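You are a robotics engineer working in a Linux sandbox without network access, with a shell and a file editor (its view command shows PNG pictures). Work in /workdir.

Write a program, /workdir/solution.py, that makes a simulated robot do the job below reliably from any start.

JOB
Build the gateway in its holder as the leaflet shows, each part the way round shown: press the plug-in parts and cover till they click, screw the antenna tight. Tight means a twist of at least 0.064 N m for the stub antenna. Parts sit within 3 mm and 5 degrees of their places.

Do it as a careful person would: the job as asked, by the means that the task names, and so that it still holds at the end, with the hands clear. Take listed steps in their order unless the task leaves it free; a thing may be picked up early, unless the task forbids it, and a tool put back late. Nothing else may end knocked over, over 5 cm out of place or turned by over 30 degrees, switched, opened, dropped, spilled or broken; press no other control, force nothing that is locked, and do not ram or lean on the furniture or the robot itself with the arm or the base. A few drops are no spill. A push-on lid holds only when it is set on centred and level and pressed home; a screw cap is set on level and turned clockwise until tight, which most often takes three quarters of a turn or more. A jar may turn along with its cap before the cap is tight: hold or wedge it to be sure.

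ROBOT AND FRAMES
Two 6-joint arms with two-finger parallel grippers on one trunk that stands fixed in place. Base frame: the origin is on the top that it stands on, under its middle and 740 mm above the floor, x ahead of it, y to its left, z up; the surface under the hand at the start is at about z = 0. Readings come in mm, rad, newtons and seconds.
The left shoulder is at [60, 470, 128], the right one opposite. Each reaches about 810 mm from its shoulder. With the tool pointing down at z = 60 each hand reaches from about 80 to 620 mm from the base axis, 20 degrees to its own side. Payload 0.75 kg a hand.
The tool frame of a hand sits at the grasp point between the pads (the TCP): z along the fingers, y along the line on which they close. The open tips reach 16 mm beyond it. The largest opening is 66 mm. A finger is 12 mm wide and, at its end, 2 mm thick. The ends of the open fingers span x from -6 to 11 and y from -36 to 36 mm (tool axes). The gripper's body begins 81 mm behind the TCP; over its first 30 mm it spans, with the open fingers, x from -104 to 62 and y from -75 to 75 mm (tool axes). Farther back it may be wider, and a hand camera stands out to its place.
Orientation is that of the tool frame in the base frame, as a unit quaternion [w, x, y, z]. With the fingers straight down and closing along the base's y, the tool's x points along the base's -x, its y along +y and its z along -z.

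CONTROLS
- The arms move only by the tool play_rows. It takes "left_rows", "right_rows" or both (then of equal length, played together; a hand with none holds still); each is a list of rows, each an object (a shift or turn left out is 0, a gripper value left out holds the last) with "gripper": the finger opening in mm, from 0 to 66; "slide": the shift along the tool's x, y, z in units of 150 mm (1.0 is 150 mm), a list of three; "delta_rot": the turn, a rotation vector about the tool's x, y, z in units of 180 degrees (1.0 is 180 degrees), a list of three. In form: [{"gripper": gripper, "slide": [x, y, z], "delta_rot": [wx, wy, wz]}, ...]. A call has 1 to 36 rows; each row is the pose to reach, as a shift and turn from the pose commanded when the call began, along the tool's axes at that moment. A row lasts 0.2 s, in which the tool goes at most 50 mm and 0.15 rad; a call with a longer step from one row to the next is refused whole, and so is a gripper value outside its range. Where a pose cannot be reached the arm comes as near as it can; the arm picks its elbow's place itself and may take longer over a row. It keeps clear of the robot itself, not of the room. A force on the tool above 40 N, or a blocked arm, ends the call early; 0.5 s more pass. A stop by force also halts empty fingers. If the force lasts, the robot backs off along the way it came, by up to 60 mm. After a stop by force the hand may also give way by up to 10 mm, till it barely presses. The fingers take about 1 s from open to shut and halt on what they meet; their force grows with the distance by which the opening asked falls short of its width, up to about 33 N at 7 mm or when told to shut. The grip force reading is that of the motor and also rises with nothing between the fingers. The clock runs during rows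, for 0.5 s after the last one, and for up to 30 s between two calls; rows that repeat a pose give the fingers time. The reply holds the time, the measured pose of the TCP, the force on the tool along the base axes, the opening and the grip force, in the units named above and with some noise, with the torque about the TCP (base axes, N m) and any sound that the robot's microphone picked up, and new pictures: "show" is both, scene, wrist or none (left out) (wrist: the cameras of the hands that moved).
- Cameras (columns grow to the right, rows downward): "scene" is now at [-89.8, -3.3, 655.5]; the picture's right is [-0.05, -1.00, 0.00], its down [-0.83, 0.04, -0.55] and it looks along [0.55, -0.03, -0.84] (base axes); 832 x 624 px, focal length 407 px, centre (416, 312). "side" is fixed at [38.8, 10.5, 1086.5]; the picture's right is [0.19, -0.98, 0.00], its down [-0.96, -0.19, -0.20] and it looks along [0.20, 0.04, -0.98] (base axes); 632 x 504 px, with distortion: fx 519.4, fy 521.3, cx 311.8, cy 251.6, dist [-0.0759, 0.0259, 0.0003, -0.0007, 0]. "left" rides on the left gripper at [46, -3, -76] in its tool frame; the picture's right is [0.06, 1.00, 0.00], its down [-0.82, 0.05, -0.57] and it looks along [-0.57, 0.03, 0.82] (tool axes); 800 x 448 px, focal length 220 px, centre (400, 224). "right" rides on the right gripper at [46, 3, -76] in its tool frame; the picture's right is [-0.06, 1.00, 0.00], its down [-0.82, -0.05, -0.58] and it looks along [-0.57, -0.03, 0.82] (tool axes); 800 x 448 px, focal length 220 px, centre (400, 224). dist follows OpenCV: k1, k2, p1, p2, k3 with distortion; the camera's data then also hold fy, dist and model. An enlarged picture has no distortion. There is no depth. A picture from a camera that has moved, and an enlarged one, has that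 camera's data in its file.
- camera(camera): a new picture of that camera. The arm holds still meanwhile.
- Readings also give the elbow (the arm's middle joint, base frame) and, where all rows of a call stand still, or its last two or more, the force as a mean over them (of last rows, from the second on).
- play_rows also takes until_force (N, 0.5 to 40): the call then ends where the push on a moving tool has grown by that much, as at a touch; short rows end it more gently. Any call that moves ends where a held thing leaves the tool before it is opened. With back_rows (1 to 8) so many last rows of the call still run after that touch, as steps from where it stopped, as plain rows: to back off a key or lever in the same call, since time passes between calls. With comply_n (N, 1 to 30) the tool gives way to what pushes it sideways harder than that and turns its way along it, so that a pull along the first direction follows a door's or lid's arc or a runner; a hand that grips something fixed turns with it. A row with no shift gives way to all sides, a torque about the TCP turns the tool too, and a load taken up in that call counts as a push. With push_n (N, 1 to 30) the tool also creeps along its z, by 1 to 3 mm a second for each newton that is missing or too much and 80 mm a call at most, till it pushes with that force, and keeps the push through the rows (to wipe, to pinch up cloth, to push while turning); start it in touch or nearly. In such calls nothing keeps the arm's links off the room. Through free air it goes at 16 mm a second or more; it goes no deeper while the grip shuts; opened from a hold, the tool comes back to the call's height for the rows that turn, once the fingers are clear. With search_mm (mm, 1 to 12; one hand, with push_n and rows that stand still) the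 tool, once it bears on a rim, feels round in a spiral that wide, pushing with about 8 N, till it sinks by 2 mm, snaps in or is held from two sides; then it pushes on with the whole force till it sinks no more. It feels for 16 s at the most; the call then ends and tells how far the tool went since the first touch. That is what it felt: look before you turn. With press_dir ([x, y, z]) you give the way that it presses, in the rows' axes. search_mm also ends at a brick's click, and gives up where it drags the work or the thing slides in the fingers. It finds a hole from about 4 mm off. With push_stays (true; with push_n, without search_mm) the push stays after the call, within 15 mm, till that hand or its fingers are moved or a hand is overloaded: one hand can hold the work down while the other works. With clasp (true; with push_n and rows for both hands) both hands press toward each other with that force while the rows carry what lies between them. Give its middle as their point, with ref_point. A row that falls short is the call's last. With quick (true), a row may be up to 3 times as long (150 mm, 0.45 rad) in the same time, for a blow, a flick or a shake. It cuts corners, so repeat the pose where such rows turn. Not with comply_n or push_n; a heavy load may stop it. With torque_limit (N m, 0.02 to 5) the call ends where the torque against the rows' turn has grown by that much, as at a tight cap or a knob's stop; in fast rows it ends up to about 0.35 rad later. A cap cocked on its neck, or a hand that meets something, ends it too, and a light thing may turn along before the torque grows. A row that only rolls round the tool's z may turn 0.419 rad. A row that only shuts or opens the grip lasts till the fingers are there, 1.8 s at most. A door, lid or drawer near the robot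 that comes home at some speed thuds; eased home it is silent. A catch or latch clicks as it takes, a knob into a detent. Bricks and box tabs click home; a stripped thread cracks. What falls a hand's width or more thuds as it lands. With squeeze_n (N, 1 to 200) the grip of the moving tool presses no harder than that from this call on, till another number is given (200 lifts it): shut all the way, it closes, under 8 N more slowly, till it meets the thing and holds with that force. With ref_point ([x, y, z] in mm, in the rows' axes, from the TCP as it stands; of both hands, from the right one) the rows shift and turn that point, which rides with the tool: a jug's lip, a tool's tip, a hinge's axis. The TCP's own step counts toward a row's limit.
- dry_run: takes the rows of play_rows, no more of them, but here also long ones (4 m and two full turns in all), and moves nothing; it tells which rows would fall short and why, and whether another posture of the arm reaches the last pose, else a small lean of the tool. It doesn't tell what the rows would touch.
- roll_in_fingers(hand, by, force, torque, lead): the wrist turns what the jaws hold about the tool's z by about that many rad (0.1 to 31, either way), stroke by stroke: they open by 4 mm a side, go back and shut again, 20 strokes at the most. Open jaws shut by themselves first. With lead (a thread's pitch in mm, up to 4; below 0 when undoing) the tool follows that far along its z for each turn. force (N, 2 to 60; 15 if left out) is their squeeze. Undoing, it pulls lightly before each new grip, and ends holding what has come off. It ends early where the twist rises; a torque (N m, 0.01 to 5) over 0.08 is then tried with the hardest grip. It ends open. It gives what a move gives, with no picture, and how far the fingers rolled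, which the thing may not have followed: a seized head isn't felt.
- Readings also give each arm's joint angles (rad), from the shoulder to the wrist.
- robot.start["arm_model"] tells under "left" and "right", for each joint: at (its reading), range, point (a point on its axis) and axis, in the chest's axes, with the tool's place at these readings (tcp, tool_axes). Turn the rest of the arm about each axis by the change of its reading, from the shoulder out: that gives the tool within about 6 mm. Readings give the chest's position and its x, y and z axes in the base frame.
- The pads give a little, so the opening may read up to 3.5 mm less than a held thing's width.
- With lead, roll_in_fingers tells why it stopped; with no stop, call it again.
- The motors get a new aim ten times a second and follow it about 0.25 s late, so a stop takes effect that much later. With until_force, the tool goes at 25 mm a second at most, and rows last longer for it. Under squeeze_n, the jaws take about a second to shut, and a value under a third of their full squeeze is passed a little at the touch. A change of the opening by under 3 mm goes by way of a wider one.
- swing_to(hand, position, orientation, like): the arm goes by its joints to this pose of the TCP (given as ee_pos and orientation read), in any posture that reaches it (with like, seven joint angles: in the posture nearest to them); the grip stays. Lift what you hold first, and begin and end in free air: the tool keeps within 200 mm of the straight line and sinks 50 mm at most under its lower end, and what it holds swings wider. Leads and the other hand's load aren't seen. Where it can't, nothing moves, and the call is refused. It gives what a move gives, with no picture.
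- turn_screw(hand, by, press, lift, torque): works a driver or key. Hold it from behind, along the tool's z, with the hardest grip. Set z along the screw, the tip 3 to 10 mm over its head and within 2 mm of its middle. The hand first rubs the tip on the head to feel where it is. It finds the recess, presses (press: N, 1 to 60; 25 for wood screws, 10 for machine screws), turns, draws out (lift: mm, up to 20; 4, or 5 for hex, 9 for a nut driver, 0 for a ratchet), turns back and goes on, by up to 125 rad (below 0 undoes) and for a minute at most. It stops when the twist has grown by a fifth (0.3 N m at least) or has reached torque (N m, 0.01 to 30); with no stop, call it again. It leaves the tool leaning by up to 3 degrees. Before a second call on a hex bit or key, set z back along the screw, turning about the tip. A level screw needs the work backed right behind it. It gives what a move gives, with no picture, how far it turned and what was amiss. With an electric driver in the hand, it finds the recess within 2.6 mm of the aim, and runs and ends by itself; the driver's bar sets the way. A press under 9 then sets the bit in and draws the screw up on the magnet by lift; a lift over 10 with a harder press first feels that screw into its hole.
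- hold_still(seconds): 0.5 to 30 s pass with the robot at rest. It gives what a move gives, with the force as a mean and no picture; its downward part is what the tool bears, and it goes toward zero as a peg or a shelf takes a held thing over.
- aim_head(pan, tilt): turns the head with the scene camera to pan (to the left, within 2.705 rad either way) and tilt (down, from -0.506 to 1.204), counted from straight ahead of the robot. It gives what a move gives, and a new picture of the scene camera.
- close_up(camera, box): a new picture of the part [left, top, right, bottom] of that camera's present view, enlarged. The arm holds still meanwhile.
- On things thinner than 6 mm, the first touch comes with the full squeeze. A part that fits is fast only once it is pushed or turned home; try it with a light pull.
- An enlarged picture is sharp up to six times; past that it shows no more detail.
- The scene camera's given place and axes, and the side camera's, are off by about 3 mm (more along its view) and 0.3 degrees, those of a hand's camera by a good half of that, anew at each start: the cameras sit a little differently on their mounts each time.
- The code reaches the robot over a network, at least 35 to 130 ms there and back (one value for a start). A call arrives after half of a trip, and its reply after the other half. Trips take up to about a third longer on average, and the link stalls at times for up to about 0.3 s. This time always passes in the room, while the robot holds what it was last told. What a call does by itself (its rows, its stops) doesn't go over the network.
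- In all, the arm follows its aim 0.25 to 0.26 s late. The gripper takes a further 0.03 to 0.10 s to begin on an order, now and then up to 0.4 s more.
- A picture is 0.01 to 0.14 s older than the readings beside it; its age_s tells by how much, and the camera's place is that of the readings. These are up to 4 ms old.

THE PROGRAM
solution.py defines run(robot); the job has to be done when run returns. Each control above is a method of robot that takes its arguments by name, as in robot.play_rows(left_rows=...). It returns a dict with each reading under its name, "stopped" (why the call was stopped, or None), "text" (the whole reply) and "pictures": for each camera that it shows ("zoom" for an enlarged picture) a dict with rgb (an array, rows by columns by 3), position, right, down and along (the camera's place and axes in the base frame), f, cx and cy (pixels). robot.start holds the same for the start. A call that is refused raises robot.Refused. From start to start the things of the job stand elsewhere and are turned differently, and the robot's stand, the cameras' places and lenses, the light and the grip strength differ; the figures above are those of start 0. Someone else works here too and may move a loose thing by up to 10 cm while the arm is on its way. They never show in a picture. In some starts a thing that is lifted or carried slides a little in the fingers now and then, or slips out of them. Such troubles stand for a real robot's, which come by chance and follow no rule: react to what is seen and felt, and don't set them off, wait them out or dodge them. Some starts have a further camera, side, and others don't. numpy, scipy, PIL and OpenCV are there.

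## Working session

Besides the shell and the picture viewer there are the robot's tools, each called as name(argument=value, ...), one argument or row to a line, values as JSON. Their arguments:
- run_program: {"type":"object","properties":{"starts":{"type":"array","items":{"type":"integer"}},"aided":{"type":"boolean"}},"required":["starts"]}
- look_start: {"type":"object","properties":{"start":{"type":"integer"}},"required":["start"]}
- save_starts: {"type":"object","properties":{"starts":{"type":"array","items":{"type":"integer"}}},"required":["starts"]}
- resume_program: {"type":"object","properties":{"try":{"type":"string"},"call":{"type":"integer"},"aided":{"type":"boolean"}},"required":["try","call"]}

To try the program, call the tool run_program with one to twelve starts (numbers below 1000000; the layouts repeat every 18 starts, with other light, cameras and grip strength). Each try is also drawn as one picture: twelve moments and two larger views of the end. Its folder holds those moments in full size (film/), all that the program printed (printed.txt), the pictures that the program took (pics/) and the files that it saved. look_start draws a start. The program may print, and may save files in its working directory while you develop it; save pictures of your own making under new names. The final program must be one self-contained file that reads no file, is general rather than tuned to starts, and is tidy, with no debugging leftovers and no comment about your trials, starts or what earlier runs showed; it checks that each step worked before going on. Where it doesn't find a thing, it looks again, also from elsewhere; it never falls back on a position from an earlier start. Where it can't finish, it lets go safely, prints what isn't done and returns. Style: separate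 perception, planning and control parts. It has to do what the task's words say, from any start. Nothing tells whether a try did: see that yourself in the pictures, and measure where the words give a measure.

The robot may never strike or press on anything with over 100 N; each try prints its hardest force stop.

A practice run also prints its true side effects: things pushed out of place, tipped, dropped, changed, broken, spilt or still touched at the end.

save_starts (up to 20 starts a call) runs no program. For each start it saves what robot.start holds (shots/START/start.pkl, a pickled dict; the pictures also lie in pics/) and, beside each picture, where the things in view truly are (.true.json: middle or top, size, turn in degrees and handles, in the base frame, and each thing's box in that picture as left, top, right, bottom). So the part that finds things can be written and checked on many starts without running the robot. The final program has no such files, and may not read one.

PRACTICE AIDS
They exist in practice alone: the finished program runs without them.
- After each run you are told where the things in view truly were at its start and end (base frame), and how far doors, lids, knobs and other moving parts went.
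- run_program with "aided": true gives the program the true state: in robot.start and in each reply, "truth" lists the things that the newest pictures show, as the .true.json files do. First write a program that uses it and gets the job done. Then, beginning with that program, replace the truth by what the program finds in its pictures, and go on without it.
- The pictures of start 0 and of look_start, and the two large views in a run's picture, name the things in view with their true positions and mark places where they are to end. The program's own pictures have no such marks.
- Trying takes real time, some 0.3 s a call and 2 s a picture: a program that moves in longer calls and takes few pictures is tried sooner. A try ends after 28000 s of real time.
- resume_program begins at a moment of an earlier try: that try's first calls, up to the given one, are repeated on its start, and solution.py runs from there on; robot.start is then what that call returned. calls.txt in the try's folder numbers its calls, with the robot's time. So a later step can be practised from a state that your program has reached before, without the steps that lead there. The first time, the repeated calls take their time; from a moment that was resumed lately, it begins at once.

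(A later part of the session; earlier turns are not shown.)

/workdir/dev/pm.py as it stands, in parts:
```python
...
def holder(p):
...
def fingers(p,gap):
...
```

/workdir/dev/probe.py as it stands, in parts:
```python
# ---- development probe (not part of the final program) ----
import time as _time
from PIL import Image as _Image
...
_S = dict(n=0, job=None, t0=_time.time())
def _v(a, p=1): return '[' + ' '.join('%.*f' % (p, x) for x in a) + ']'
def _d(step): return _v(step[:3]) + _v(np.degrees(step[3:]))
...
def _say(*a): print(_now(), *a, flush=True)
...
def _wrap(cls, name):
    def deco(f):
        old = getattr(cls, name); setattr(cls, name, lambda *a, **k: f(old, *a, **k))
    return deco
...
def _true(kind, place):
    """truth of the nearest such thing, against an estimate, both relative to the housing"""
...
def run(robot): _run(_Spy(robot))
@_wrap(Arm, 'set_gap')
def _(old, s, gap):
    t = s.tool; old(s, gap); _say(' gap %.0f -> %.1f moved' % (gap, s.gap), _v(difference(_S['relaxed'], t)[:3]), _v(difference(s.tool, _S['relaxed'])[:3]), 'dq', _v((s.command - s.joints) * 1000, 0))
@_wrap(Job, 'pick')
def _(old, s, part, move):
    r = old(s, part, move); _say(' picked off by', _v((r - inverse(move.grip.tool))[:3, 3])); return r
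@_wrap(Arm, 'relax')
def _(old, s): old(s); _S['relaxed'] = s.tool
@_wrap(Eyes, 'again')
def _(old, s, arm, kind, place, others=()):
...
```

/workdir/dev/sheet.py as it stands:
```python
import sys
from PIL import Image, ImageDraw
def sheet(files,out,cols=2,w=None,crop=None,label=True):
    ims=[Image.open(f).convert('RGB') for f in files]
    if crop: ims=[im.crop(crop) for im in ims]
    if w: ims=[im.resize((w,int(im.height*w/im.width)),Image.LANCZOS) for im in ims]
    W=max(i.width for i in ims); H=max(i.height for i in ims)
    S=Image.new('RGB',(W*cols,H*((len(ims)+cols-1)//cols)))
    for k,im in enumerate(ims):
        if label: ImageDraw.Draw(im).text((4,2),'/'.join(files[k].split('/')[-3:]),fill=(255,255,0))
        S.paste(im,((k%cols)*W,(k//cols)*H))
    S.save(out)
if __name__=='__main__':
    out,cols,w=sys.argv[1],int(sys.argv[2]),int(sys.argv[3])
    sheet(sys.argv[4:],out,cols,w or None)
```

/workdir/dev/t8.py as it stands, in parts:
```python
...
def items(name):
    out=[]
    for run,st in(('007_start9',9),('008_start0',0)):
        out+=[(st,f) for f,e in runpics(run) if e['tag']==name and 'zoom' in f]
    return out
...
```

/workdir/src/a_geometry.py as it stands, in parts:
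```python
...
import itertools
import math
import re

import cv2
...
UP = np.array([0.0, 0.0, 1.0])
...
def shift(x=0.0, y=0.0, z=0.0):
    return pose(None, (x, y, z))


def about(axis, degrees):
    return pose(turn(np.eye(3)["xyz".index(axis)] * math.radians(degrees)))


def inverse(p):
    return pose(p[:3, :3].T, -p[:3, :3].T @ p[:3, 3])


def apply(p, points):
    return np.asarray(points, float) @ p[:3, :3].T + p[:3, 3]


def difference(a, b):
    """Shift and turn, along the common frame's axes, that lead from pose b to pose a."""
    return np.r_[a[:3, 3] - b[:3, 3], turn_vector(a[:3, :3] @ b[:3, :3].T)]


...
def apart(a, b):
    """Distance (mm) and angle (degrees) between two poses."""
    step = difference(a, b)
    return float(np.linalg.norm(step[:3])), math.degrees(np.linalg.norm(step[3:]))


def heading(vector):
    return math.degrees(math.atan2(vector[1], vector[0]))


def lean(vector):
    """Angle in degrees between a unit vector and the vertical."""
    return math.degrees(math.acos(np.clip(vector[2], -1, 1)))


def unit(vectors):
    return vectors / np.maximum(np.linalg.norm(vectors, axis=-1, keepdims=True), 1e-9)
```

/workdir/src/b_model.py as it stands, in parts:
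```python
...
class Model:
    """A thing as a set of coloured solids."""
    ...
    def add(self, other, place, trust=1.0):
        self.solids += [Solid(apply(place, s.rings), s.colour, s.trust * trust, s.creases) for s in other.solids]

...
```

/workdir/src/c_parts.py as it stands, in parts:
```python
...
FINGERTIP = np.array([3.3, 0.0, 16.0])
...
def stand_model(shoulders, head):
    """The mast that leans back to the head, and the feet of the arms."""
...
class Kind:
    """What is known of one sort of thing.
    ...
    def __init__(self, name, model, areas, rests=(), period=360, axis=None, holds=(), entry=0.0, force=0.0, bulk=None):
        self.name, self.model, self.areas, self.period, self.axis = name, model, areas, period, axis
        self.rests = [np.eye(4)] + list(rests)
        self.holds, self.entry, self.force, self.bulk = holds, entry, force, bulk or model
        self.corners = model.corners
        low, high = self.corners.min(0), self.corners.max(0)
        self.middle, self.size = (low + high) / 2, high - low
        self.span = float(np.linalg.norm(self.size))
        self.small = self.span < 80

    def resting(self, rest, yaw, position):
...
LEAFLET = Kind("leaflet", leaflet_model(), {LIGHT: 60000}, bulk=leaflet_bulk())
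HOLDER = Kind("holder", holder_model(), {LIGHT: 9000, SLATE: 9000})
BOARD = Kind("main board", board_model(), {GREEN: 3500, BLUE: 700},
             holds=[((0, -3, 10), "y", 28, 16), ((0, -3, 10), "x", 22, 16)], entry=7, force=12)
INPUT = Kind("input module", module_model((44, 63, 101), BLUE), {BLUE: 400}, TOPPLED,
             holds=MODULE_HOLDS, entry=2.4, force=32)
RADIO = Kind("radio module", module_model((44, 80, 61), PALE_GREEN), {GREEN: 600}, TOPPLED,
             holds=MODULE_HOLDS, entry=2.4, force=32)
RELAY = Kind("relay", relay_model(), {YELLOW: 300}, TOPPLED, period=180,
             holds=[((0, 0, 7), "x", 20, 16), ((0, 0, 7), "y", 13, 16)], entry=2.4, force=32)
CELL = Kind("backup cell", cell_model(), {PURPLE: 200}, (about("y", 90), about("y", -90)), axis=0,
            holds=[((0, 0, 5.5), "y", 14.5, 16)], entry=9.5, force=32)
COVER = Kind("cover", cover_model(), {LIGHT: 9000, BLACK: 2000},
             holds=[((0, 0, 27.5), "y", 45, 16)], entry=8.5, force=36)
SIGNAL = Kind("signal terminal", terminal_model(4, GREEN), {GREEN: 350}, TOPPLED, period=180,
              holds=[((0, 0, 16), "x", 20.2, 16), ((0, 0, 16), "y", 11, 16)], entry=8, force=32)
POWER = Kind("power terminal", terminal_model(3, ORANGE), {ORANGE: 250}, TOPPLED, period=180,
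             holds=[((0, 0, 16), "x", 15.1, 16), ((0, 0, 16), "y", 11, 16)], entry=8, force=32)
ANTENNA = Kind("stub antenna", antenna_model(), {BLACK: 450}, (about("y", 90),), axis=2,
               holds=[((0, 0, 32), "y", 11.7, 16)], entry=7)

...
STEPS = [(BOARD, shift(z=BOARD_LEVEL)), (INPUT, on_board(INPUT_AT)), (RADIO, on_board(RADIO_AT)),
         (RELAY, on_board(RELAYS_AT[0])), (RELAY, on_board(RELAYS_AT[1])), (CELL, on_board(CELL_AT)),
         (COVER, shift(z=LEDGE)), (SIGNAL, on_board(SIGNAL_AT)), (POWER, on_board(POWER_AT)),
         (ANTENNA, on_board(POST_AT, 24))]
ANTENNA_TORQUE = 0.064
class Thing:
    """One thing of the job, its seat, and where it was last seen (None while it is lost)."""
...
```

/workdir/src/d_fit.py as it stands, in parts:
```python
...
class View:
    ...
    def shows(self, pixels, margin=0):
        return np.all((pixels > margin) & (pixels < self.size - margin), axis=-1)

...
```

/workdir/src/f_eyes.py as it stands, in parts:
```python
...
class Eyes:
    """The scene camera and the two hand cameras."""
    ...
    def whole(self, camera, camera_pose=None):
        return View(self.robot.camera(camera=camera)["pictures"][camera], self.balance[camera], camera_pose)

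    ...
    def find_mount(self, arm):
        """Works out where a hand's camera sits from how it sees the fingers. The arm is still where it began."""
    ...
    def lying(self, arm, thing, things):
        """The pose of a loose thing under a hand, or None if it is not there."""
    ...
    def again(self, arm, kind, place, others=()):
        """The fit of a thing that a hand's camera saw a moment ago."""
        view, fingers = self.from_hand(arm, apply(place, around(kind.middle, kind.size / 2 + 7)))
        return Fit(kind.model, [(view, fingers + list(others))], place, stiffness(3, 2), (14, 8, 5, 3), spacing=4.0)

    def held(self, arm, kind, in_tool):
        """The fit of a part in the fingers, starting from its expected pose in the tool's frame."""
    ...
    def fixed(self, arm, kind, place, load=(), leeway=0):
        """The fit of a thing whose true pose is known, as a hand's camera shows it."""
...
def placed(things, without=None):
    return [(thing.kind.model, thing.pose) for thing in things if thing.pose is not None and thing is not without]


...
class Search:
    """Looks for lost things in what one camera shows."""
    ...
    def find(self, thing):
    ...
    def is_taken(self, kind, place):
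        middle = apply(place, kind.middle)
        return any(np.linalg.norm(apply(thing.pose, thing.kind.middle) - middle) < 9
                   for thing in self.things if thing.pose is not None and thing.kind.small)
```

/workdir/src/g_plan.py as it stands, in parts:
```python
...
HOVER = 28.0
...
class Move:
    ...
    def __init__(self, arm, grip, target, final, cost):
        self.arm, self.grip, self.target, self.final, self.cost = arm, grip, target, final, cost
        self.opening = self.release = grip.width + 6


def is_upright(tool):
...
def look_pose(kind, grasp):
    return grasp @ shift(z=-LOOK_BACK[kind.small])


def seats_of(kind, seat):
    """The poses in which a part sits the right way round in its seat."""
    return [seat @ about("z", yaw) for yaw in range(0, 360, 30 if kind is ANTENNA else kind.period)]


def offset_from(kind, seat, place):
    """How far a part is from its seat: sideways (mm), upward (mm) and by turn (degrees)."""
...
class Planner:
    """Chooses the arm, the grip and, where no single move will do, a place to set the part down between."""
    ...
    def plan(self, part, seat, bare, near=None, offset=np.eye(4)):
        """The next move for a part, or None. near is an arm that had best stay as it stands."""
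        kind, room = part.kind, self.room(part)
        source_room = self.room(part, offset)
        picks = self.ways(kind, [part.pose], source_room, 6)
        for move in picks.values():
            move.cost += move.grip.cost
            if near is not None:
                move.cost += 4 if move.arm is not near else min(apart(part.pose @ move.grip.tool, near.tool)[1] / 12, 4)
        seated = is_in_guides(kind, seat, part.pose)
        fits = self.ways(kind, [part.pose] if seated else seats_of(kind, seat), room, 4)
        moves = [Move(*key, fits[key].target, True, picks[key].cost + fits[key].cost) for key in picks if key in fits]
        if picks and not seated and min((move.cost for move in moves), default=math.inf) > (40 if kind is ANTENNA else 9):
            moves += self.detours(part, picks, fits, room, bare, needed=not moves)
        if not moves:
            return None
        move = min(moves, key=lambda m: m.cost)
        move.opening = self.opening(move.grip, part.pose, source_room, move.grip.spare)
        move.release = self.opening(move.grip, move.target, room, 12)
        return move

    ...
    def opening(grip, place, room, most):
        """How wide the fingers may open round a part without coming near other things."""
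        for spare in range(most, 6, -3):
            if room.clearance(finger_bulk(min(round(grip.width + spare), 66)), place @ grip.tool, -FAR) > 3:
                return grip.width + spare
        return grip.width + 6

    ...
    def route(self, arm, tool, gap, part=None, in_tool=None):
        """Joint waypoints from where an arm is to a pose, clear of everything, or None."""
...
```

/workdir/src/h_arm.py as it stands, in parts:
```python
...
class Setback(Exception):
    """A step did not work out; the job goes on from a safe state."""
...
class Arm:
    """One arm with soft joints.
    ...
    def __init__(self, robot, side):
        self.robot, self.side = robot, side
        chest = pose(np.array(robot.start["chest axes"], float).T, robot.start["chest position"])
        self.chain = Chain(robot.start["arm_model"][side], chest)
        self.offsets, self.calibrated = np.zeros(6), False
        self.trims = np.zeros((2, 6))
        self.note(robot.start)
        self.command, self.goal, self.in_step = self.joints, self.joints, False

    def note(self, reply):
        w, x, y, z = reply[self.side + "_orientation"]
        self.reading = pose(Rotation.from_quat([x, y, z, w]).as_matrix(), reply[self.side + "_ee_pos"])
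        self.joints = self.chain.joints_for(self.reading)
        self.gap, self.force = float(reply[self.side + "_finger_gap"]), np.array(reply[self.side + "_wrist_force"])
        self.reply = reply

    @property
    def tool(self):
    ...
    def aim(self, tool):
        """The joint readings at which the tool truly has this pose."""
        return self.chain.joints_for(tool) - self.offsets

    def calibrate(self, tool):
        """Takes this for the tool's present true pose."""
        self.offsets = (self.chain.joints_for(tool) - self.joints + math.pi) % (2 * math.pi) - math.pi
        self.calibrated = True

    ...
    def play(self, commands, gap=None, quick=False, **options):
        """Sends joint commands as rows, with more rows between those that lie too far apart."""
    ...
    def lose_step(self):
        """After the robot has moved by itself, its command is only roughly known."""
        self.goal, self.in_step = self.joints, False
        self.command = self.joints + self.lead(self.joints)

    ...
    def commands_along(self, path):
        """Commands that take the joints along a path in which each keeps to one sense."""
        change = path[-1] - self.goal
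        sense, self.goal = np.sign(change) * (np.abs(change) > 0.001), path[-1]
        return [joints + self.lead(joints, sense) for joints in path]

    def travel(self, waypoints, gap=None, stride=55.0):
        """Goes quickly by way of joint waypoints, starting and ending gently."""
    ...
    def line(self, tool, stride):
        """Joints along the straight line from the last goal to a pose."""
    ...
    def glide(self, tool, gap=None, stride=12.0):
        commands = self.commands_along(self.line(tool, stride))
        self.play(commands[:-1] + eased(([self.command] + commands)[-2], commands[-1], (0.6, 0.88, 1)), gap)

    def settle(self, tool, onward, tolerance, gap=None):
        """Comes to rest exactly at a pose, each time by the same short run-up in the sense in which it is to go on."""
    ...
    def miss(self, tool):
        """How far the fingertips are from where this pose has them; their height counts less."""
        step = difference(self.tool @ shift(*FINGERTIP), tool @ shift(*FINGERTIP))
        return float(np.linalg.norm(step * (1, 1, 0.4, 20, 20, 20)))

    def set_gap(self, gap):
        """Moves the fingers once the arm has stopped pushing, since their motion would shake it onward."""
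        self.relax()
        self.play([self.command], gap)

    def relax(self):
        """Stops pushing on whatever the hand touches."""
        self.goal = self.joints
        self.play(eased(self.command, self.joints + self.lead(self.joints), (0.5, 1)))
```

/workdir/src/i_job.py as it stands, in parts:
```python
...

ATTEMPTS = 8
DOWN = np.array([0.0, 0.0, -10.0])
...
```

```bash
cd /workdir; cp -r src /tmp/src_before_job; python3 - <<'EOF'
import re
p='src/a_geometry.py'; s=open(p).read(); s=s.replace("import math\nimport re\n","import math\n"); open(p,'w').write(s)

p='src/h_arm.py'; s=open(p).read()
s=s.replace('''        self.trims = np.zeros((2, 6))
''','''        self.trims, self.clicked = np.zeros((2, 6)), False
''')
s=s.replace('''        self.reply = reply

''','''        sounds = " ".join(line for line in reply.get("text", "").splitlines() if line.startswith("heard"))
        self.reply, self.clicked = reply, self.clicked or "snap" in sounds or "click" in sounds

''')
s=s.rstrip('\n')+'''

    def press(self, tool, force):
        """Goes down to a pose, then pushes harder till something clicks. The arm gives about 1 mm to the newton."""
        for depth in np.arange(2, force + 1, 4):
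            self.glide(shift(z=-depth) @ tool, stride=3)
            if self.clicked or self.force[2] > 30:
                return

    def rub(self, tool, depth, radius):
        """Bears on something from this far below a pose while circling about it."""
        self.glide(shift(z=-depth) @ tool, stride=3)
        angles = np.linspace(0, 4 * math.pi, 17)
        radii = radius * np.minimum(1, np.minimum(angles / (2 * math.pi) + 0.5, 4 * math.pi - angles))
        path = [self.aim(shift(r * math.cos(a), r * math.sin(a), -depth) @ tool) for a, r in zip(angles, radii)]
        self.play([command for joints in path for command in self.commands_along([joints])])

    def touch_down(self, tool):
        """Goes down in steps toward a pose, and on beyond it, till the hand is borne."""
        self.glide(shift(z=12) @ tool, stride=6)
        for height in range(8, -21, -4):
            before = self.tool[2, 3]
            self.glide(shift(z=height) @ tool, stride=4)
            if before - self.tool[2, 3] < 1.3 and self.tool[2, 3] - tool[2, 3] > height + 2:
                return

    def screw(self, torque):
        """Turns what is between the fingers clockwise. Tells whether it came up against this torque."""
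        for _ in range(4):
            self.note(self.robot.roll_in_fingers(hand=self.side, by=12.5, force=15, torque=torque, lead=0.7))
            self.lose_step()
            if "twist" in self.reply["text"]:
                return True
        return False


'''
open(p,'w').write(s)

p='src/i_job.py'; s=open(p).read()
head=s[:s.index('ATTEMPTS = 8')]
body='''MOST_SETBACKS, MOST_MOVES = 14, 45
DOWN = np.array([0.0, 0.0, -10.0])


class Hold:
    """A part between the fingers: its pose in the tool's frame, and where it was taken from."""

    def __init__(self, part, move, in_tool):
        self.part, self.kind, self.move, self.arm = part, part.kind, move, move.arm
        self.in_tool, self.source = in_tool, part.pose

    @property
    def pose(self):
        return self.arm.tool @ self.in_tool

    def tool_for(self, place, above=0.0):
        return shift(z=above) @ place @ inverse(self.in_tool)

    def is_firm(self):
        return -5 < self.arm.gap - self.move.grip.width < 2.5


class Job:
    def __init__(self, robot):
        self.robot, self.eyes = robot, Eyes(robot)
        self.arms = [Arm(robot, side) for side in ("left", "right")]
        self.leaflet, self.holder = Thing(LEAFLET), Thing(HOLDER)
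        self.parts = [Thing(kind, seat) for kind, seat in STEPS]
        self.things = [self.leaflet, self.holder] + self.parts
        self.stand = stand_model([arm.chain.shoulder for arm in self.arms], self.eyes.lenses["scene"].pose[:3, 3])
        self.planner = Planner(self.arms, self.stand, self.things)
        self.working, self.map, self.hold = set(self.arms), None, None

    def do(self):
        for arm in self.arms:
            self.eyes.find_mount(arm)
        self.survey()
        self.build()

    def build(self):
        setbacks = 0
        for _ in range(MOST_MOVES):
            part = next((part for part in self.parts if not part.fitted), None)
            if part is None or setbacks > MOST_SETBACKS:
                break
            try:
                self.advance(part)
            except (Setback, self.robot.Refused) as setback:
                print(f"Setback with the {part.kind.name}: {setback}")
                setbacks += 1
                self.recover()
                self.survey(part)
        self.recover()
        missing = [part.kind.name for part in self.parts if not part.fitted]
        print("Not fitted: " + ", ".join(missing) if missing else "The gateway is built.")

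    # ---- Getting about ----

    def go(self, arm, tool, gap=None):
        """Takes a hand, with what it holds, through free air to a pose."""
        hold = self.hold if self.hold is not None and self.hold.arm is arm else None
        load = () if hold is None else (hold.part, hold.in_tool)
        waypoints = self.planner.route(arm, tool, max(gap or 0, arm.gap), *load)
        if waypoints is None:
            raise Setback("no clear way for the hand")
        self.working.add(arm)
        arm.travel(waypoints, gap, 55.0 if hold is None else 36.0)

    def park(self, arm):
        if arm in self.working:
            side = math.copysign(1, arm.chain.shoulder[1])
            self.go(arm, shift(*(arm.chain.shoulder + (200, 40 * side, 170))) @ about("y", 180), 66)
            self.working.discard(arm)

    def employ(self, arm):
        for other in self.arms:
            if other is not arm:
                self.park(other)
        if not arm.calibrated:
            toward = (self.holder.pose[:3, 3] - arm.chain.shoulder) * (1, 1, 0)
            spot = arm.chain.shoulder * (1, 1, 0) + unit(toward) * min(np.linalg.norm(toward) - 10, 520) + UP * 125
            self.go(arm, shift(*spot) @ about("z", heading(toward)) @ about("y", 180), 66)
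            self.take_bearings(arm, leeway=30)

    def recover(self):
        """Lays down what is held, and takes both hands out of the way."""
        hold = self.hold
        if hold is not None and hold.arm.gap > 4:
            hold.arm.relax()
            if hold.pose[2, 3] - hold.source[2, 3] > 6 or apart(hold.pose, hold.source)[0] > 15:
                hold.arm.glide(shift(z=HOVER) @ hold.arm.tool, stride=8)
                self.set_down(hold, hold.source)
            else:
                self.let_go(hold, hold.move.opening)
        elif hold is not None:
            hold.part.pose, self.hold = None, None
        for arm in list(self.working):
            arm.relax()
            if arm.tool[2, 3] < 90:
                arm.glide(arm.tool @ shift(z=-30), stride=8)
            self.park(arm)

    # ---- Looking ----

    def survey(self, wanted=None):
        """Finds all loose things anew. Those that are not seen are taken to be where they were, but for the wanted one."""
        for arm in self.arms:
            self.park(arm)
        loose = [part for part in self.parts if not part.fitted]
        before = {part: part.pose for part in loose if part is not wanted}
        for part in loose:
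            part.pose = None
        view = self.eyes.whole("scene")
        search = Search([view], functools.partial(self.eyes.close_up, "scene"), self.things, [(self.stand, np.eye(4))])
        order = [LEAFLET, HOLDER, BOARD, COVER, ANTENNA, INPUT, RADIO, RELAY, CELL, SIGNAL, POWER]
        for thing in sorted(self.things, key=lambda t: order.index(t.kind)):
            if thing.pose is None:
                search.find(thing)
        for part, place in before.items():
            if part.pose is None and place is not None and not search.is_taken(part.kind, place):
                part.pose = place
        self.map = search.map

    def assembly(self, for_kind=None):
        """What has been built so far as one kind of thing, with most trust in what the next part goes onto."""
        model = Model()
        model.add(HOLDER.model, np.eye(4), 1.0 if for_kind in (None, BOARD, COVER) else 0.1)
        for part in self.parts:
            if part.fitted:
                model.add(part.kind.model, part.seat, 0.5 if part.kind.small else 1.0)
        return Kind("gateway", model, {})

    def take_bearings(self, arm, for_kind=None, load=(), leeway=0):
        """Measures where the tool truly is from how its camera sees the holder."""
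        fit = self.eyes.fixed(arm, self.assembly(for_kind), self.holder.pose, load, leeway)
        if fit.score < 0.35:
            raise Setback("the hand's camera does not make out the holder")
        arm.calibrate(self.holder.pose @ inverse(fit.pose) @ arm.tool)

    def measure(self, hold):
        """Measures how a part sits in the fingers."""
        fit = self.eyes.held(hold.arm, hold.kind, hold.in_tool)
        if fit.score < 0.35 or not hold.is_firm():
            raise Setback("it is not seen in the fingers as planned")
        hold.in_tool = inverse(hold.arm.tool) @ fit.pose

    def is_on_holder(self, part):
        middle = apply(inverse(self.holder.pose) @ part.pose, part.kind.middle)
        return bool(np.all(np.abs(middle[:2]) < HOLDER.size[:2] / 2 + 15))

    # ---- Taking a part ----

    def advance(self, part):
        """Makes one move with a part: to its seat if that can be done, else to where it can be gripped better."""
        if part.pose is None or self.holder.pose is None:
            raise Setback("it was not found")
        move = self.inspect(part)
        hold = self.grip(part, move)
        if move.in_guides and self.make_fast(hold, part.pose):
            self.finish(hold)
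            return
        hold.arm.glide(hold.tool_for(part.pose, part.kind.entry + HOVER), stride=8)
        if not hold.is_firm():
            raise Setback("it did not come along")
        if move.final:
            self.fit(hold)
        else:
            self.set_down(hold, move.target)

    def inspect(self, part):
        """Brings a hand over a part, and settles on a move from what that hand's camera shows."""
        seat = self.holder.pose @ part.seat
        move = self.planner.plan(part, seat, self.map.is_bare)
        surveyed = apply(part.pose, part.kind.middle)
        for _ in range(4):
            if move is None:
                raise Setback("there is no way to grip it")
            arm = move.arm
            self.employ(arm)
            self.go(arm, look_pose(part.kind, part.pose @ move.grip.tool), min(move.grip.width + 30, 66))
            on_holder = self.is_on_holder(part)
            if on_holder:
                self.take_bearings(arm, part.kind, [(part.kind.model, part.pose)], leeway=12)
            part.pose = self.eyes.lying(arm, part, self.things)
            if part.pose is None:
                raise Setback("it is not where it was")
            drift = apply(part.pose, part.kind.middle) - surveyed
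            drift *= np.linalg.norm(drift) < 15 and not on_holder
            move = self.planner.plan(part, seat, self.map.is_bare, arm, shift(*drift))
            if move is not None and move.arm is arm:
                distance, angle = apart(look_pose(part.kind, part.pose @ move.grip.tool), arm.tool)
                if distance < 30 and angle < 16:
                    return move
        raise Setback("it does not keep still")

    def grip(self, part, move):
        arm, kind = move.arm, part.kind
        grasp = part.pose @ move.grip.tool
        standoff = FINGERTIP[2] - apply(inverse(move.grip.tool), kind.corners)[:, 2].min() + 4
        standoff, onward = shift(z=-min(standoff, 24)), grasp[:3, 2] * 10
        arm.settle(grasp @ standoff, onward, 2.5, move.opening)
        fit = self.eyes.again(arm, kind, part.pose, placed(self.things, without=part))
        if fit.score < 0.4:
            raise Setback("it is no longer under the hand")
        part.pose = fit.pose
        grasp = part.pose @ move.grip.tool
        if arm.miss(grasp @ standoff) > 1.0:
            arm.settle(grasp @ standoff, onward, 1.0)
        arm.clicked = False
        arm.glide(grasp, stride=6)
        self.hold = Hold(part, move, inverse(move.grip.tool))
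        arm.set_gap(0)
        self.hold.in_tool[[0, 2], 3] = apply(inverse(arm.tool), part.pose[:3, 3])[[0, 2]]
        if not self.hold.is_firm():
            raise Setback("the fingers do not hold it as planned")
        return self.hold

    def let_go(self, hold, gap):
        arm = hold.arm
        hold.part.pose = hold.pose
        arm.set_gap(gap)
        self.hold = None
        arm.glide(look_pose(hold.kind, arm.tool), stride=8)

    def set_down(self, hold, place):
        self.go(hold.arm, hold.tool_for(place, HOVER))
        fit = self.eyes.held(hold.arm, hold.kind, hold.in_tool)
        if fit.score > 0.45:
            hold.in_tool = inverse(hold.arm.tool) @ fit.pose
        hold.arm.touch_down(hold.tool_for(place))
        self.let_go(hold, hold.move.grip.width + 12)

    # ---- Fitting a part ----

    def fit(self, hold):
        arm, kind, seat = hold.arm, hold.kind, hold.move.target
        self.go(arm, hold.tool_for(seat, kind.entry + HOVER))
        self.measure(hold)
        self.take_bearings(arm, kind, [(kind.model, hold.pose)], leeway=12)
        for _ in range(3):
            arm.settle(hold.tool_for(seat, kind.entry + 4), DOWN, 1.5)
            self.measure(hold)
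            self.take_bearings(arm, kind, [(kind.model, hold.pose)])
            arm.settle(hold.tool_for(seat, kind.entry + 3), DOWN, 0.65)
            if self.make_fast(hold, seat):
                self.finish(hold)
                return
            arm.relax()
            arm.glide(hold.tool_for(seat, kind.entry + 8), stride=5)
        raise Setback("it does not go into its seat")

    def make_fast(self, hold, seat):
        """Brings a part down into its seat. Tells whether it went home."""
        arm, kind = hold.arm, hold.kind
        seat = shift(z=(self.holder.pose @ hold.part.seat - seat)[2, 3]) @ seat
        tool = hold.tool_for(seat)
        if kind.clicks:
            arm.press(tool, 10)
            if not arm.clicked:
                arm.rub(tool, 4, 2.0)
            if not arm.clicked and hold.pose[2, 3] - seat[2, 3] < kind.entry + 1:
                arm.press(shift(z=-10) @ tool, kind.force - 10)
            return arm.clicked
        arm.press(tool, 3)
        if hold.pose[2, 3] - seat[2, 3] > kind.rest:
            arm.rub(tool, 2, 2.0)
        return hold.pose[2, 3] - seat[2, 3] < kind.rest + 1.5

    def finish(self, hold):
        """Screws the antenna tight, lets a part go, and checks that it sits in its place."""
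        arm, kind, part = hold.arm, hold.kind, hold.part
        fast = True
        if kind is ANTENNA:
            arm.relax()
            fast = hold.move.grip.axial and arm.screw(ANTENNA_TORQUE * 1.5)
        self.let_go(hold, hold.move.release)
        seat = min(seats_of(kind, self.holder.pose @ part.seat), key=lambda place: apart(place, part.pose)[1])
        self.take_bearings(arm, kind, [(kind.model, seat)], leeway=6)
        fit = self.eyes.again(arm, kind, seat, [(self.assembly().model, self.holder.pose)])
        aside, above, angle = offset_from(kind, seat, fit.pose)
        if fit.score < 0.35:
            raise Setback("it is not seen in its place")
        limit = 4.0 if kind.small else 2.5
        part.fitted = fast and max(aside, abs(above)) < limit and angle < (10 if kind.small else 2.2)
        part.pose = seat if part.fitted else fit.pose


def run(robot):
    Job(robot).do()
'''
open(p,'w').write(head+body)

p='src/g_plan.py'; s=open(p).read()
s=s.replace('''        self.opening = self.release = grip.width + 6
''','''        self.opening = self.release = grip.width + 6
        self.in_guides = False
''')
s=s.replace('''        move.release = self.opening(move.grip, move.target, room, 12)
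''','''        move.release, move.in_guides = self.opening(move.grip, move.target, room, 12), seated
''')
open(p,'w').write(s)

p='src/c_parts.py'; s=open(p).read()
s=s.replace('''        self.small = self.span < 80
''','''        self.small, self.clicks, self.rest = self.span < 80, force > 0, 1.5 if axis != 2 else 5.0
''')
s=s.replace('entry=7, force=12)','entry=7)')
s=s.replace('force=32','force=22')
open(p,'w').write(s)

p='dev/probe.py'; s=open(p).read()
s=s.replace("import time as _time","import time as _time, re")
s=s.replace('''@_wrap(Job, 'pick')
def _(old, s, part, move):
    r = old(s, part, move); _say(' picked off by', _v((r - inverse(move.grip.tool))[:3, 3])); return r
''','''@_wrap(Job, 'grip')
def _(old, s, part, move):
    r = old(s, part, move); _say(' gripped off by', _v((r.in_tool - inverse(move.grip.tool))[:3, 3]), 'gap', move.arm.gap); return r
def _show(tag):
    j = _S['job']; h = j.hold
    if h: _say(' ' + tag, _d(difference(h.pose, h.move.target)), 'F', _v(h.arm.force), 'click' if h.arm.clicked else '-')
@_wrap(Arm, 'press')
def _(old, s, tool, force): old(s, tool, force); _show('press %.0f' % force)
@_wrap(Arm, 'rub')
def _(old, s, *a): old(s, *a); _show('rub')
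@_wrap(Arm, 'touch_down')
def _(old, s, tool): old(s, tool); _say(' touch', _d(difference(s.tool, tool)), 'F', _v(s.force))
@_wrap(Job, 'finish')
def _(old, s, hold): old(s, hold); _say('FINISH', hold.kind.name, hold.part.fitted, _true(hold.kind, hold.part.pose))
@_wrap(Job, 'survey')
def _(old, s, *a):
    old(s, *a); _say('SURVEY', ' | '.join('%s %s' % (t.kind.name[:7], 'MISSING' if t.pose is None else _v(apply(t.pose, t.kind.middle), 0) + (' lean%.0f' % lean(t.pose[:3, 2]) if lean(t.pose[:3, 2]) > 8 else '')) for t in s.things if not t.fitted))
''')
s=s.replace('''@_wrap(Arm, 'set_gap')
def _(old, s, gap):
    t = s.tool; old(s, gap); _say(' gap %.0f -> %.1f moved' % (gap, s.gap), _v(difference(_S['relaxed'], t)[:3]), _v(difference(s.tool, _S['relaxed'])[:3]), 'dq', _v((s.command - s.joints) * 1000, 0))
''','')
s=s.replace('''@_wrap(Arm, 'relax')
def _(old, s): old(s); _S['relaxed'] = s.tool
''','')
open(p,'w').write(s)
EOF
dev/mk.sh probe
```

```text
built
```

run_program(
  starts=[0],
  aided=true,
)

```text
start 0: the program crashed; ended at 432 s after 287 calls; force stops 0; side effects: none; picture: runs/025_start0/film.png
truly, at the start (base frame, mm): main board middle [116.0, 268.0, 16.0], turned -177.0 degrees; radio module middle [247.0, -271.0, 13.0], turned 177.0 degrees; input module middle [424.0, -56.0, 7.0], turned -85.0 degrees; relay middle [458.0, -233.0, 8.0], turned 176.0 degrees; relay middle [411.0, 48.0, 8.0], turned 66.0 degrees; backup cell middle [413.0, 101.0, 7.0], turned 47.0 degrees; gateway cover middle [366.0, 261.0, 19.0], turned 9.0 degrees; signal terminal middle [449.0, -4.0, 13.0], turned -156.0 degrees; power terminal middle [150.0, -278.0, 13.0], turned 110.0 degrees; stub antenna middle [371.0, -360.0, 35.0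], turned -92.0 degrees; gateway housing middle [279.0, 0.0, 16.0], turned -90.0 degrees; gateway leaflet middle [613.0, 55.0, 133.0], turned -96.0 degrees; kitting mat middle [299.0, -282.0, 8.0], turned -92.0 degrees
truly, at the end (base frame, mm): main board middle [281.0, -1.0, 33.0], turned -90.0 degrees; radio module middle [277.0, 46.0, 27.0], turned -90.0 degrees; input module middle [277.0, -48.0, 27.0], turned -90.0 degrees; relay middle [309.0, -29.0, 28.0], turned 90.0 degrees; relay middle [310.0, 7.0, 28.0], turned -90.0 degrees; backup cell middle [310.0, 44.0, 27.0], turned -90.0 degrees; gateway cover middle [293.0, 85.0, 39.0], turned -45.0 degrees; signal terminal middle [449.0, -4.0, 13.0], turned -156.0 degrees; power terminal middle [150.0, -278.0, 13.0], turned 110.0 degrees; stub antenna middle [371.0, -360.0, 35.0], turned -92.0 degrees; gateway housing middle [279.0, 0.0, 16.0], turned -90.0 degrees; gateway leaflet middle [613.0, 55.0, 133.0], turned -96.0 degrees; kitting mat middle [299.0, -282.0, 8.0], turned -92.0 degrees

                                                                 ~^^^^^^^^^^^^^^
  File "solution.py", line 1847, in _
    def _(old, s, part): _save(s); return old(s, part)
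                                          ~~~^^^^^^^^^
  File "solution.py", line 1639, in advance
    self.fit(hold)
    ~~~~~~~~^^^^^^
  File "solution.py", line 1712, in fit
    self.take_bearings(arm, kind, [(kind.model, hold.pose)], leeway=12)
    ~~~~~~~~~~~~~~~~~~^^^^^^^^^^^^^^^^^^^^^^^^^^^^^^^^^^^^^^^^^^^^^^^^^
  File "solution.py", line 1610, in take_bearings
    raise Setback("the hand's camera does not make out the holder")
<run_path>.Setback: the hand's camera does not make out the holder

During handling of the above exception, another exception occurred:

Traceback (most recent call last):
  File "solution.py", line 1849, in run
    def run(robot): _run(_Spy(robot))
                    ~~~~^^^^^^^^^^^^^
  File "solution.py", line 1762, in run
    Job(robot).do()
    ~~~~~~~~~~~~~^^
  File "solution.py", line 1511, in do
    self.build()
    ~~~~~~~~~~^^
  File "solution.py", line 1524, in build
    self.recover()
    ~~~~~~~~~~~~^^
  File "solution.py", line 1565, in recover
    self.set_down(hold, hold.source)
    ~~~~~~~~~~~~~^^^^^^^^^^^^^^^^^^^
  File "solution.py", line 1699, in set_down
    self.go(hold.arm, hold.tool_for(place, HOVER))
    ~~~~~~~^^^^^^^^^^^^^^^^^^^^^^^^^^^^^^^^^^^^^^^
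  File "solution.py", line 1540, in go
    arm.travel(waypoints, gap, 55.0 if hold is None else 36.0)
    ~~~~~~~~~~^^^^^^^^^^^^^^^^^^^^^^^^^^^^^^^^^^^^^^^^^^^^^^^^
  File "solution.py", line 1389, in travel
    self.play(commands + commands[-1:], gap, quick=True)
    ~~~~~~~~~^^^^^^^^^^^^^^^^^^^^^^^^^^^^^^^^^^^^^^^^^^^
  File "solution.py", line 1784, in <lambda>
    old = getattr(cls, name); setattr(cls, name, lambda *a, **k: f(old, *a, **k))
                                                                 ~^^^^^^^^^^^^^^
  File "solution.py", line 1809, in _
    return old(s, *a, **k)
  File "solution.py", line 1356, in play
    raise Setback(f"the {self.side} arm was stopped: {self.reply['stopped'] or 'out of reach'}")
<run_path>.Setback: the left arm was stopped: stopped in row 11 (left hand): the held thing left the tool; the commanded pose is now the measured one
```

```bash
cd /workdir; cut -c1-200 runs/025_start0/printed.txt | grep -v '^  File\|^    ' | head -150
```

```text
  9.6 SURVEY leaflet [591 54 132] | holder [278 -5 12] | main bo [115 261 16] | input m [425 -61 2] | radio m [249 -277 7] | relay [412 43 3] | relay [457 -237 6] | backup  [410 95 6] | cover [362 254
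  9.6 STATE 18
  9.6 plan main board [115 261 0] left w28 open44 tilt0 seat cost 0.0 0.2s
 23.8  fixed o001 0.84 n364 [-3.3 -4.9 -0.0][-2.5 -0.7 1.8] doubt [0.20 0.33]
 28.3  lying o002 [-2.9 -6.0 7.8] turn 0 lean 0.1 low 7.7
 28.3 plan main board [112 255 8] left w28 open44 tilt0 seat cost 0.0 0.2s
 31.0  settle x1 [1.0 -1.0 1.0][-0.3 -0.2 -0.2]
 31.0  again o003 0.82 [-0.3 -0.6 -1.4][-0.1 0.1 0.0]
 33.0  settle x1 [-0.5 -0.7 0.0][-0.1 -0.1 -0.1]
 37.1  gripped off by [0.4 0.0 -0.2] gap 27.0
 44.6  held o004 0.83 [0.5 -0.1 1.6][0.2 -0.1 0.0] gap 27.0 TRUE-est [0.1 0.9 1.7] yaw -90.0 tilt 1 foot 48.0
 44.6  fixed o005 0.98 n54 [0.0 -0.1 -2.0][0.1 0.0 0.0] doubt [14.00 2.99]
 48.8  settle x2 [-0.9 0.0 -1.7][0.2 0.2 -0.1]
 48.8  held o006 0.79 [-0.0 -0.0 0.1][0.2 -0.1 -0.0] gap 27.0 TRUE-est [0.0 1.0 0.2] yaw -90.0 tilt 1 foot 25.0
 48.8  fixed o007 0.92 n113 [1.0 -1.3 0.4][-0.2 0.6 -0.1] doubt [0.87 0.32]
 52.5  settle x2 [-0.3 -0.0 -0.3][0.0 -0.2 -0.0]
 54.5  press 3 [0.1 -0.1 0.4][-0.1 -0.2 -0.0] F [0.5 0.6 5.9] -
 59.5  fixed o008 0.83 n224 [-0.2 0.7 0.3][0.1 -0.3 -0.2] doubt [0.41 0.29]
 59.5  again o009 0.83 [0.4 0.0 -0.1][-0.0 -0.6 0.2]
 59.5 FINISH main board True TRUE-est [1.0 -0.9 0.0] yaw -90.0 tilt 0 foot 17.0
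 59.5 STATE 44
 59.5 plan input module [425 -61 -5] right w22 open28 tilt0 seat cost 0.2 0.3s
 69.9  fixed o010 0.76 n597 [7.7 -0.5 0.9][-1.7 0.6 0.3] doubt [0.18 0.21]
 73.0  lying o011 [-4.6 6.3 5.0] turn 2 lean 1.6 low -0.8
 73.0 plan input module [421 -55 -0] right w22 open28 tilt0 seat cost 0.7 0.3s
 76.5  settle x1 [-0.9 -0.0 -2.1][-0.3 0.1 0.1]
 76.5  again o012 0.85 [-0.5 0.4 1.3][0.2 0.3 0.1]
 78.3  settle x1 [-0.6 -0.3 -1.5][0.0 -0.1 0.1]
 81.8  gripped off by [-1.0 0.0 0.1] gap 21.8
 87.4  held o013 0.84 [-0.3 -0.0 0.4][0.2 -0.4 0.1] gap 21.8 TRUE-est [3.1 -0.7 1.4] yaw -91.0 tilt 1 foot 52.0
 87.4  fixed o014 0.69 n166 [-1.7 -0.7 -0.2][0.2 -0.3 0.1] doubt [0.28 0.48]
 91.7  settle x2 [0.3 1.3 0.0][0.3 -0.1 -0.5]
 91.7  held o015 0.83 [0.1 0.1 -0.1][-0.3 0.1 0.0] gap 21.8 TRUE-est [1.3 -1.4 0.4] yaw -90.0 tilt 1 foot 27.0
 91.7  fixed o016 0.71 n185 [-0.1 -0.2 0.1][-0.1 -0.2 -0.0] doubt [0.20 0.33]
 95.3  settle x2 [0.5 -0.3 0.4][-0.0 -0.0 -0.0]
 95.3   text: heard: snap
 96.9  press 10 [-0.3 0.0 -0.5][0.1 0.0 0.1] F [1.8 2.8 5.1] click
101.0  fixed o017 0.70 n212 [-0.4 -0.3 -1.3][0.1 -0.2 0.1] doubt [0.28 0.43]
101.0  again o018 0.83 [0.0 0.1 -0.9][-0.8 -0.4 -0.1]
101.0 FINISH input module True TRUE-est [0.5 -1.0 -0.1] yaw -90.0 tilt 0 foot 20.0
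101.0 STATE 71
101.0 plan radio module [249 -277 -1] right w22 open28 tilt10 seat cost 0.3 0.3s
105.7  lying o019 [-3.9 1.5 2.4] turn 0 lean 0.4 low 1.7
105.7 plan radio module [245 -276 2] right w22 open28 tilt10 seat cost 0.3 0.3s
108.7  settle x1 [-0.4 -0.2 0.1][0.2 -0.2 0.2]
108.7  again o020 0.75 [-0.3 -0.1 0.9][0.2 0.1 0.0]
112.7  gripped off by [0.4 0.0 1.5] gap 21.8
120.3  held o021 0.79 [0.1 -0.0 -0.2][-0.0 -0.6 0.1] gap 21.8 TRUE-est [0.7 -2.8 -0.7] yaw -90.0 tilt 1 foot 49.0
120.3  fixed o022 0.75 n197 [-0.1 1.3 1.4][-0.3 0.4 -0.1] doubt [0.44 0.52]
124.3  settle x2 [-1.0 -0.1 -1.4][-0.6 0.2 -0.3]
124.3  held o023 0.79 [-0.0 -0.0 -0.3][0.2 -0.2 0.1] gap 21.8 TRUE-est [0.6 -1.6 -0.4] yaw -90.0 tilt 1 foot 25.0
124.3  fixed o024 0.71 n221 [-0.2 -0.1 0.6][-0.0 -0.2 0.1] doubt [0.28 0.36]
131.1  settle x4 [0.2 -0.1 1.2][-0.0 -0.2 0.2]
132.7   text: heard: snap
134.1  press 10 [0.0 0.9 -1.0][0.1 -0.1 0.3] F [-2.5 -3.2 6.4] click
139.3  fixed o025 0.78 n183 [0.4 0.7 -1.0][0.1 0.3 -0.2] doubt [0.50 0.52]
139.3  again o026 0.79 [-0.0 1.1 -1.7][1.5 -0.5 0.5]
139.3 FINISH radio module True TRUE-est [0.5 -1.0 -0.1] yaw -90.0 tilt 0 foot 20.0
139.3 STATE 97
139.3 plan relay [412 43 -5] left w20 open36 tilt0 seat cost 0.1 0.5s
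149.8  lying o027 [-2.6 3.5 3.7] turn 179 lean 0.4 low -1.3
149.8 plan relay [409 47 -1] left w20 open36 tilt0 seat cost 0.1 0.4s
152.6  settle x1 [0.8 -0.6 1.9][-0.2 -0.3 -0.1]
152.6  again o028 0.76 [-0.0 -0.7 0.5][-0.1 -0.1 -0.0]
154.2  settle x1 [-0.0 0.1 0.1][-0.1 0.1 -0.1]
158.1  gripped off by [0.4 0.0 -1.8] gap 18.9
163.7  held o029 0.72 [0.0 -0.0 0.3][0.1 1.0 -0.1] gap 18.9 TRUE-est [1.2 0.0 0.6] yaw -90.0 tilt 1 foot 50.0
163.7  fixed o030 0.66 n157 [0.5 -0.6 0.2][0.4 -0.5 -0.0] doubt [0.41 0.61]
166.2  settle x1 [-0.4 -0.0 0.5][-0.2 0.0 -0.0]
166.2  held o031 0.71 [0.0 -0.0 -0.1][-0.0 -0.1 -0.0] gap 18.9 TRUE-est [1.3 -0.9 1.0] yaw -90.0 tilt 1 foot 28.0
166.2  fixed o032 0.64 n133 [-0.7 0.1 -0.1][-0.2 0.1 0.0] doubt [0.33 0.41]
168.3  settle x1 [0.6 -0.2 -0.2][-0.1 0.1 0.1]
168.3   text: heard: snap
169.9  press 10 [0.3 0.4 -1.2][-0.2 0.0 0.1] F [-1.2 0.9 5.3] click
174.6  fixed o033 0.66 n223 [0.2 1.1 -0.2][-0.3 -0.3 0.1] doubt [0.33 0.42]
174.6  again o034 0.78 [-0.4 0.2 -0.8][0.1 -0.0 -0.1]
174.6 FINISH relay True TRUE-est [1.0 0.0 -0.0] yaw -90.0 tilt 0 foot 20.0
174.6 STATE 120
174.6 plan relay [457 -237 -2] right w20 open36 tilt0 seat cost 0.0 0.4s
184.4  lying o035 [-5.1 3.1 -0.7] turn 2 lean 1.5 low -2.7
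184.4 plan relay [452 -234 -2] right w20 open36 tilt0 seat cost 0.1 0.4s
187.3  settle x1 [1.3 -0.3 1.6][-0.0 -0.1 0.0]
187.3  again o036 0.79 [-0.2 0.1 1.4][0.4 0.3 0.2]
191.8  settle x3 [-0.5 0.8 -0.6][0.0 -0.2 -0.0]
195.7  gripped off by [1.0 0.0 0.7] gap 18.9
201.9  held o037 0.73 [-0.4 -0.0 0.1][-0.1 0.4 0.2] gap 18.9 TRUE-est [0.6 -0.5 1.5] yaw 90.0 tilt 1 foot 51.0
201.9  fixed o038 0.72 n336 [-0.2 -0.0 -0.4][-0.2 -0.5 0.2] doubt [0.20 0.33]
209.1  settle x4 [1.1 0.8 -0.5][-0.1 0.1 0.1]
209.1  held o039 0.74 [-0.1 -0.0 0.1][-0.0 -0.1 -0.0] gap 18.9 TRUE-est [0.8 0.2 0.2] yaw 90.0 tilt 0 foot 26.0
209.1  fixed o040 0.70 n351 [-0.1 -0.1 0.4][0.3 -0.2 -0.0] doubt [0.14 0.26]
211.3  settle x1 [-0.1 -0.6 -0.2][0.2 0.1 0.2]
211.3   text: heard: snap
212.9  press 10 [-0.2 -0.0 -0.5][0.2 -0.1 0.3] F [-1.8 -3.1 5.7] click
217.0  fixed o041 0.71 n310 [-0.5 -0.8 -0.8][0.1 0.2 0.0] doubt [0.23 0.37]
217.0  again o042 0.78 [0.0 -0.1 -0.2][-0.4 -0.3 0.2]
217.0 FINISH relay True TRUE-est [1.0 -1.0 -0.0] yaw 90.0 tilt 0 foot 20.0
217.0 STATE 148
217.0 plan backup cell [410 95 -1] left w14 open30 tilt0 seat cost 1.6 0.2s
227.2  lying o043 [2.2 2.2 1.0] turn 2 lean 1.6 low -0.0
227.2 plan backup cell [413 97 0] left w14 open30 tilt0 seat cost 1.8 0.2s
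230.3  settle x1 [0.4 -0.0 -1.5][0.2 -0.0 -0.1]
230.3  again o044 0.85 [0.3 -0.1 0.0][0.7 -0.3 -0.1]
234.6  gripped off by [-1.7 0.0 0.5] gap 13.1
240.1  held o045 0.84 [0.3 0.0 0.4][-0.2 0.0 0.0] gap 13.1 TRUE-est [-0.2 1.2 -0.1] yaw -90.0 tilt 2 foot 56.0
240.1  fixed o046 0.61 n150 [0.2 -2.5 2.6][1.5 -0.5 0.4] doubt [0.42 0.49]
242.9  settle x1 [-0.1 -0.5 -0.9][0.2 0.2 0.1]
242.9  held o047 0.91 [0.0 0.0 -0.1][-0.1 -0.3 -0.1] gap 13.1 TRUE-est [0.1 -1.2 2.0] yaw -90.0 tilt 1 foot 34.0
242.9  fixed o048 0.59 n172 [0.8 0.4 0.5][-0.2 0.4 -0.2] doubt [0.29 0.30]
246.5  settle x2 [-0.3 -0.2 0.7][-0.1 0.0 -0.1]
250.1   text: heard: snap
251.6  press 10 [0.0 -0.7 -2.5][-0.6 -0.1 -0.2] F [-0.6 -0.4 11.3] click
256.0  fixed o049 0.61 n185 [-0.5 -0.5 -0.4][0.1 -0.3 -0.1] doubt [0.35 0.47]
256.0  again o050 0.86 [-0.3 -0.5 -1.5][-0.8 -0.2 -0.2]
256.0 FINISH backup cell True TRUE-est [1.0 -1.6 -0.2] yaw -90.0 tilt 1 foot 20.0
256.0 STATE 173
256.0 plan cover [362 254 0] left w45 open61 tilt0 seat cost 0.0 0.1s
260.1  lying o051 [1.4 2.6 -0.8] turn 1 lean 0.9 low -1.8
260.1 plan cover [364 256 -1] left w45 open61 tilt0 seat cost 0.1 0.1s
262.5  settle x1 [-0.8 -1.6 0.5][-0.1 0.0 -0.2]
262.5  again o052 0.96 [0.7 1.5 -0.1][0.0 -0.0 0.2]
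264.2  settle x1 [-0.0 0.6 -0.0][0.1 -0.0 0.3]
268.6  gripped off by [-0.1 0.0 -0.2] gap 44.2
275.3  held o053 0.82 [-0.9 -0.2 0.2][0.3 -0.1 0.0] gap 44.2 TRUE-est [1.4 -0.4 4.0] yaw -90.0 tilt 1 foot 51.0
275.3  fixed o054 0.00 n24 [-2.6 -0.0 1.1][-0.0 0.0 -0.0] doubt [14.00 3.00]
Setback with the cover: the hand's camera does not make out the holder
283.6  held o055 0.93 [0.4 0.3 2.4][-0.6 -0.1 -0.1] gap 44.0 TRUE-est [-0.1 -2.0 0.0] yaw 9.0 tilt 1 foot 26.0
291.2  touch [-0.3 1.2 -0.2][0.0 -0.1 0.1] F [-1.3 1.5 11.9]
300.3 SURVEY leaflet [591 54 132] | holder [278 -5 12] | cover [362 255 19] | signal  [447 -9 12] | power t [149 -282 12] | stub an [369 -363 36]
300.3 STATE 204
300.3 plan cover [362 255 0] left w45 open61 tilt0 seat cost 0.0 0.1s
306.6  lying o056 [1.5 2.7 -0.9] turn 1 lean 0.8 low -1.8
306.6 plan cover [363 257 -1] left w45 open61 tilt0 seat cost 0.1 0.1s
309.0  settle x1 [-0.3 0.8 -0.9][-0.0 -0.3 0.1]
309.0  again o057 0.96 [0.6 1.7 0.1][0.0 -0.1 0.2]
319.3  settle x7 [-0.5 -1.4 0.4][-0.1 0.1 0.0]
323.8  gripped off by [-0.3 0.0 -0.2] gap 44.0
330.5  held o058 0.81 [-0.3 -0.0 0.6][0.0 0.0 0.0] gap 44.0 TRUE-est [1.2 -0.1 4.1] yaw -90.0 tilt 1 foot 51.0
330.5  fixed o059 0.00 n24 [-2.4 0.1 1.1][-0.1 0.0 -0.2] doubt [14.00 3.00]
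Setback with the cover: the hand's camera does not make out the holder
338.7  held o060 0.92 [0.4 0.1 -0.1][-0.1 -0.0 -0.0] gap 44.0 TRUE-est [-0.1 -1.8 0.7] yaw 9.0 tilt 0 foot 26.0
346.4  touch [0.2 0.4 -0.5][0.1 -0.1 0.2] F [-1.0 0.0 11.9]
355.4 SURVEY leaflet [591 54 132] | holder [278 -5 12] | cover [362 255 19] | signal  [447 -9 12] | power t [149 -281 13] | stub an [370 -364 35]
355.4 STATE 241
355.4 plan cover [362 255 0] left w45 open61 tilt0 seat cost 0.0 0.1s
362.3  lying o061 [1.4 3.0 -0.6] turn 1 lean 0.8 low -1.4
362.3 plan cover [363 258 -1] left w45 open61 tilt0 seat cost 0.1 0.1s
364.7  settle x1 [0.5 -0.5 -1.1][-0.2 -0.1 -0.3]
364.7  again o062 0.96 [0.7 0.9 0.3][-0.1 -0.1 0.1]
366.5  settle x1 [-0.5 0.4 -0.7][0.1 0.2 0.1]
370.9  gripped off by [3.0 0.0 1.4] gap 44.0
```

```bash
cd /workdir; ls runs/025_start0 | head -5; R=runs/025_start0; python3 dev/sheet.py view/a.png 2 800 $R/o053* $R/o054* $R/o005* $R/o007* $R/o008* $R/o049*
```

```text
calls.txt
film
film.png
o001_fixed.jpg
o002_lyingmainboard.jpg
```

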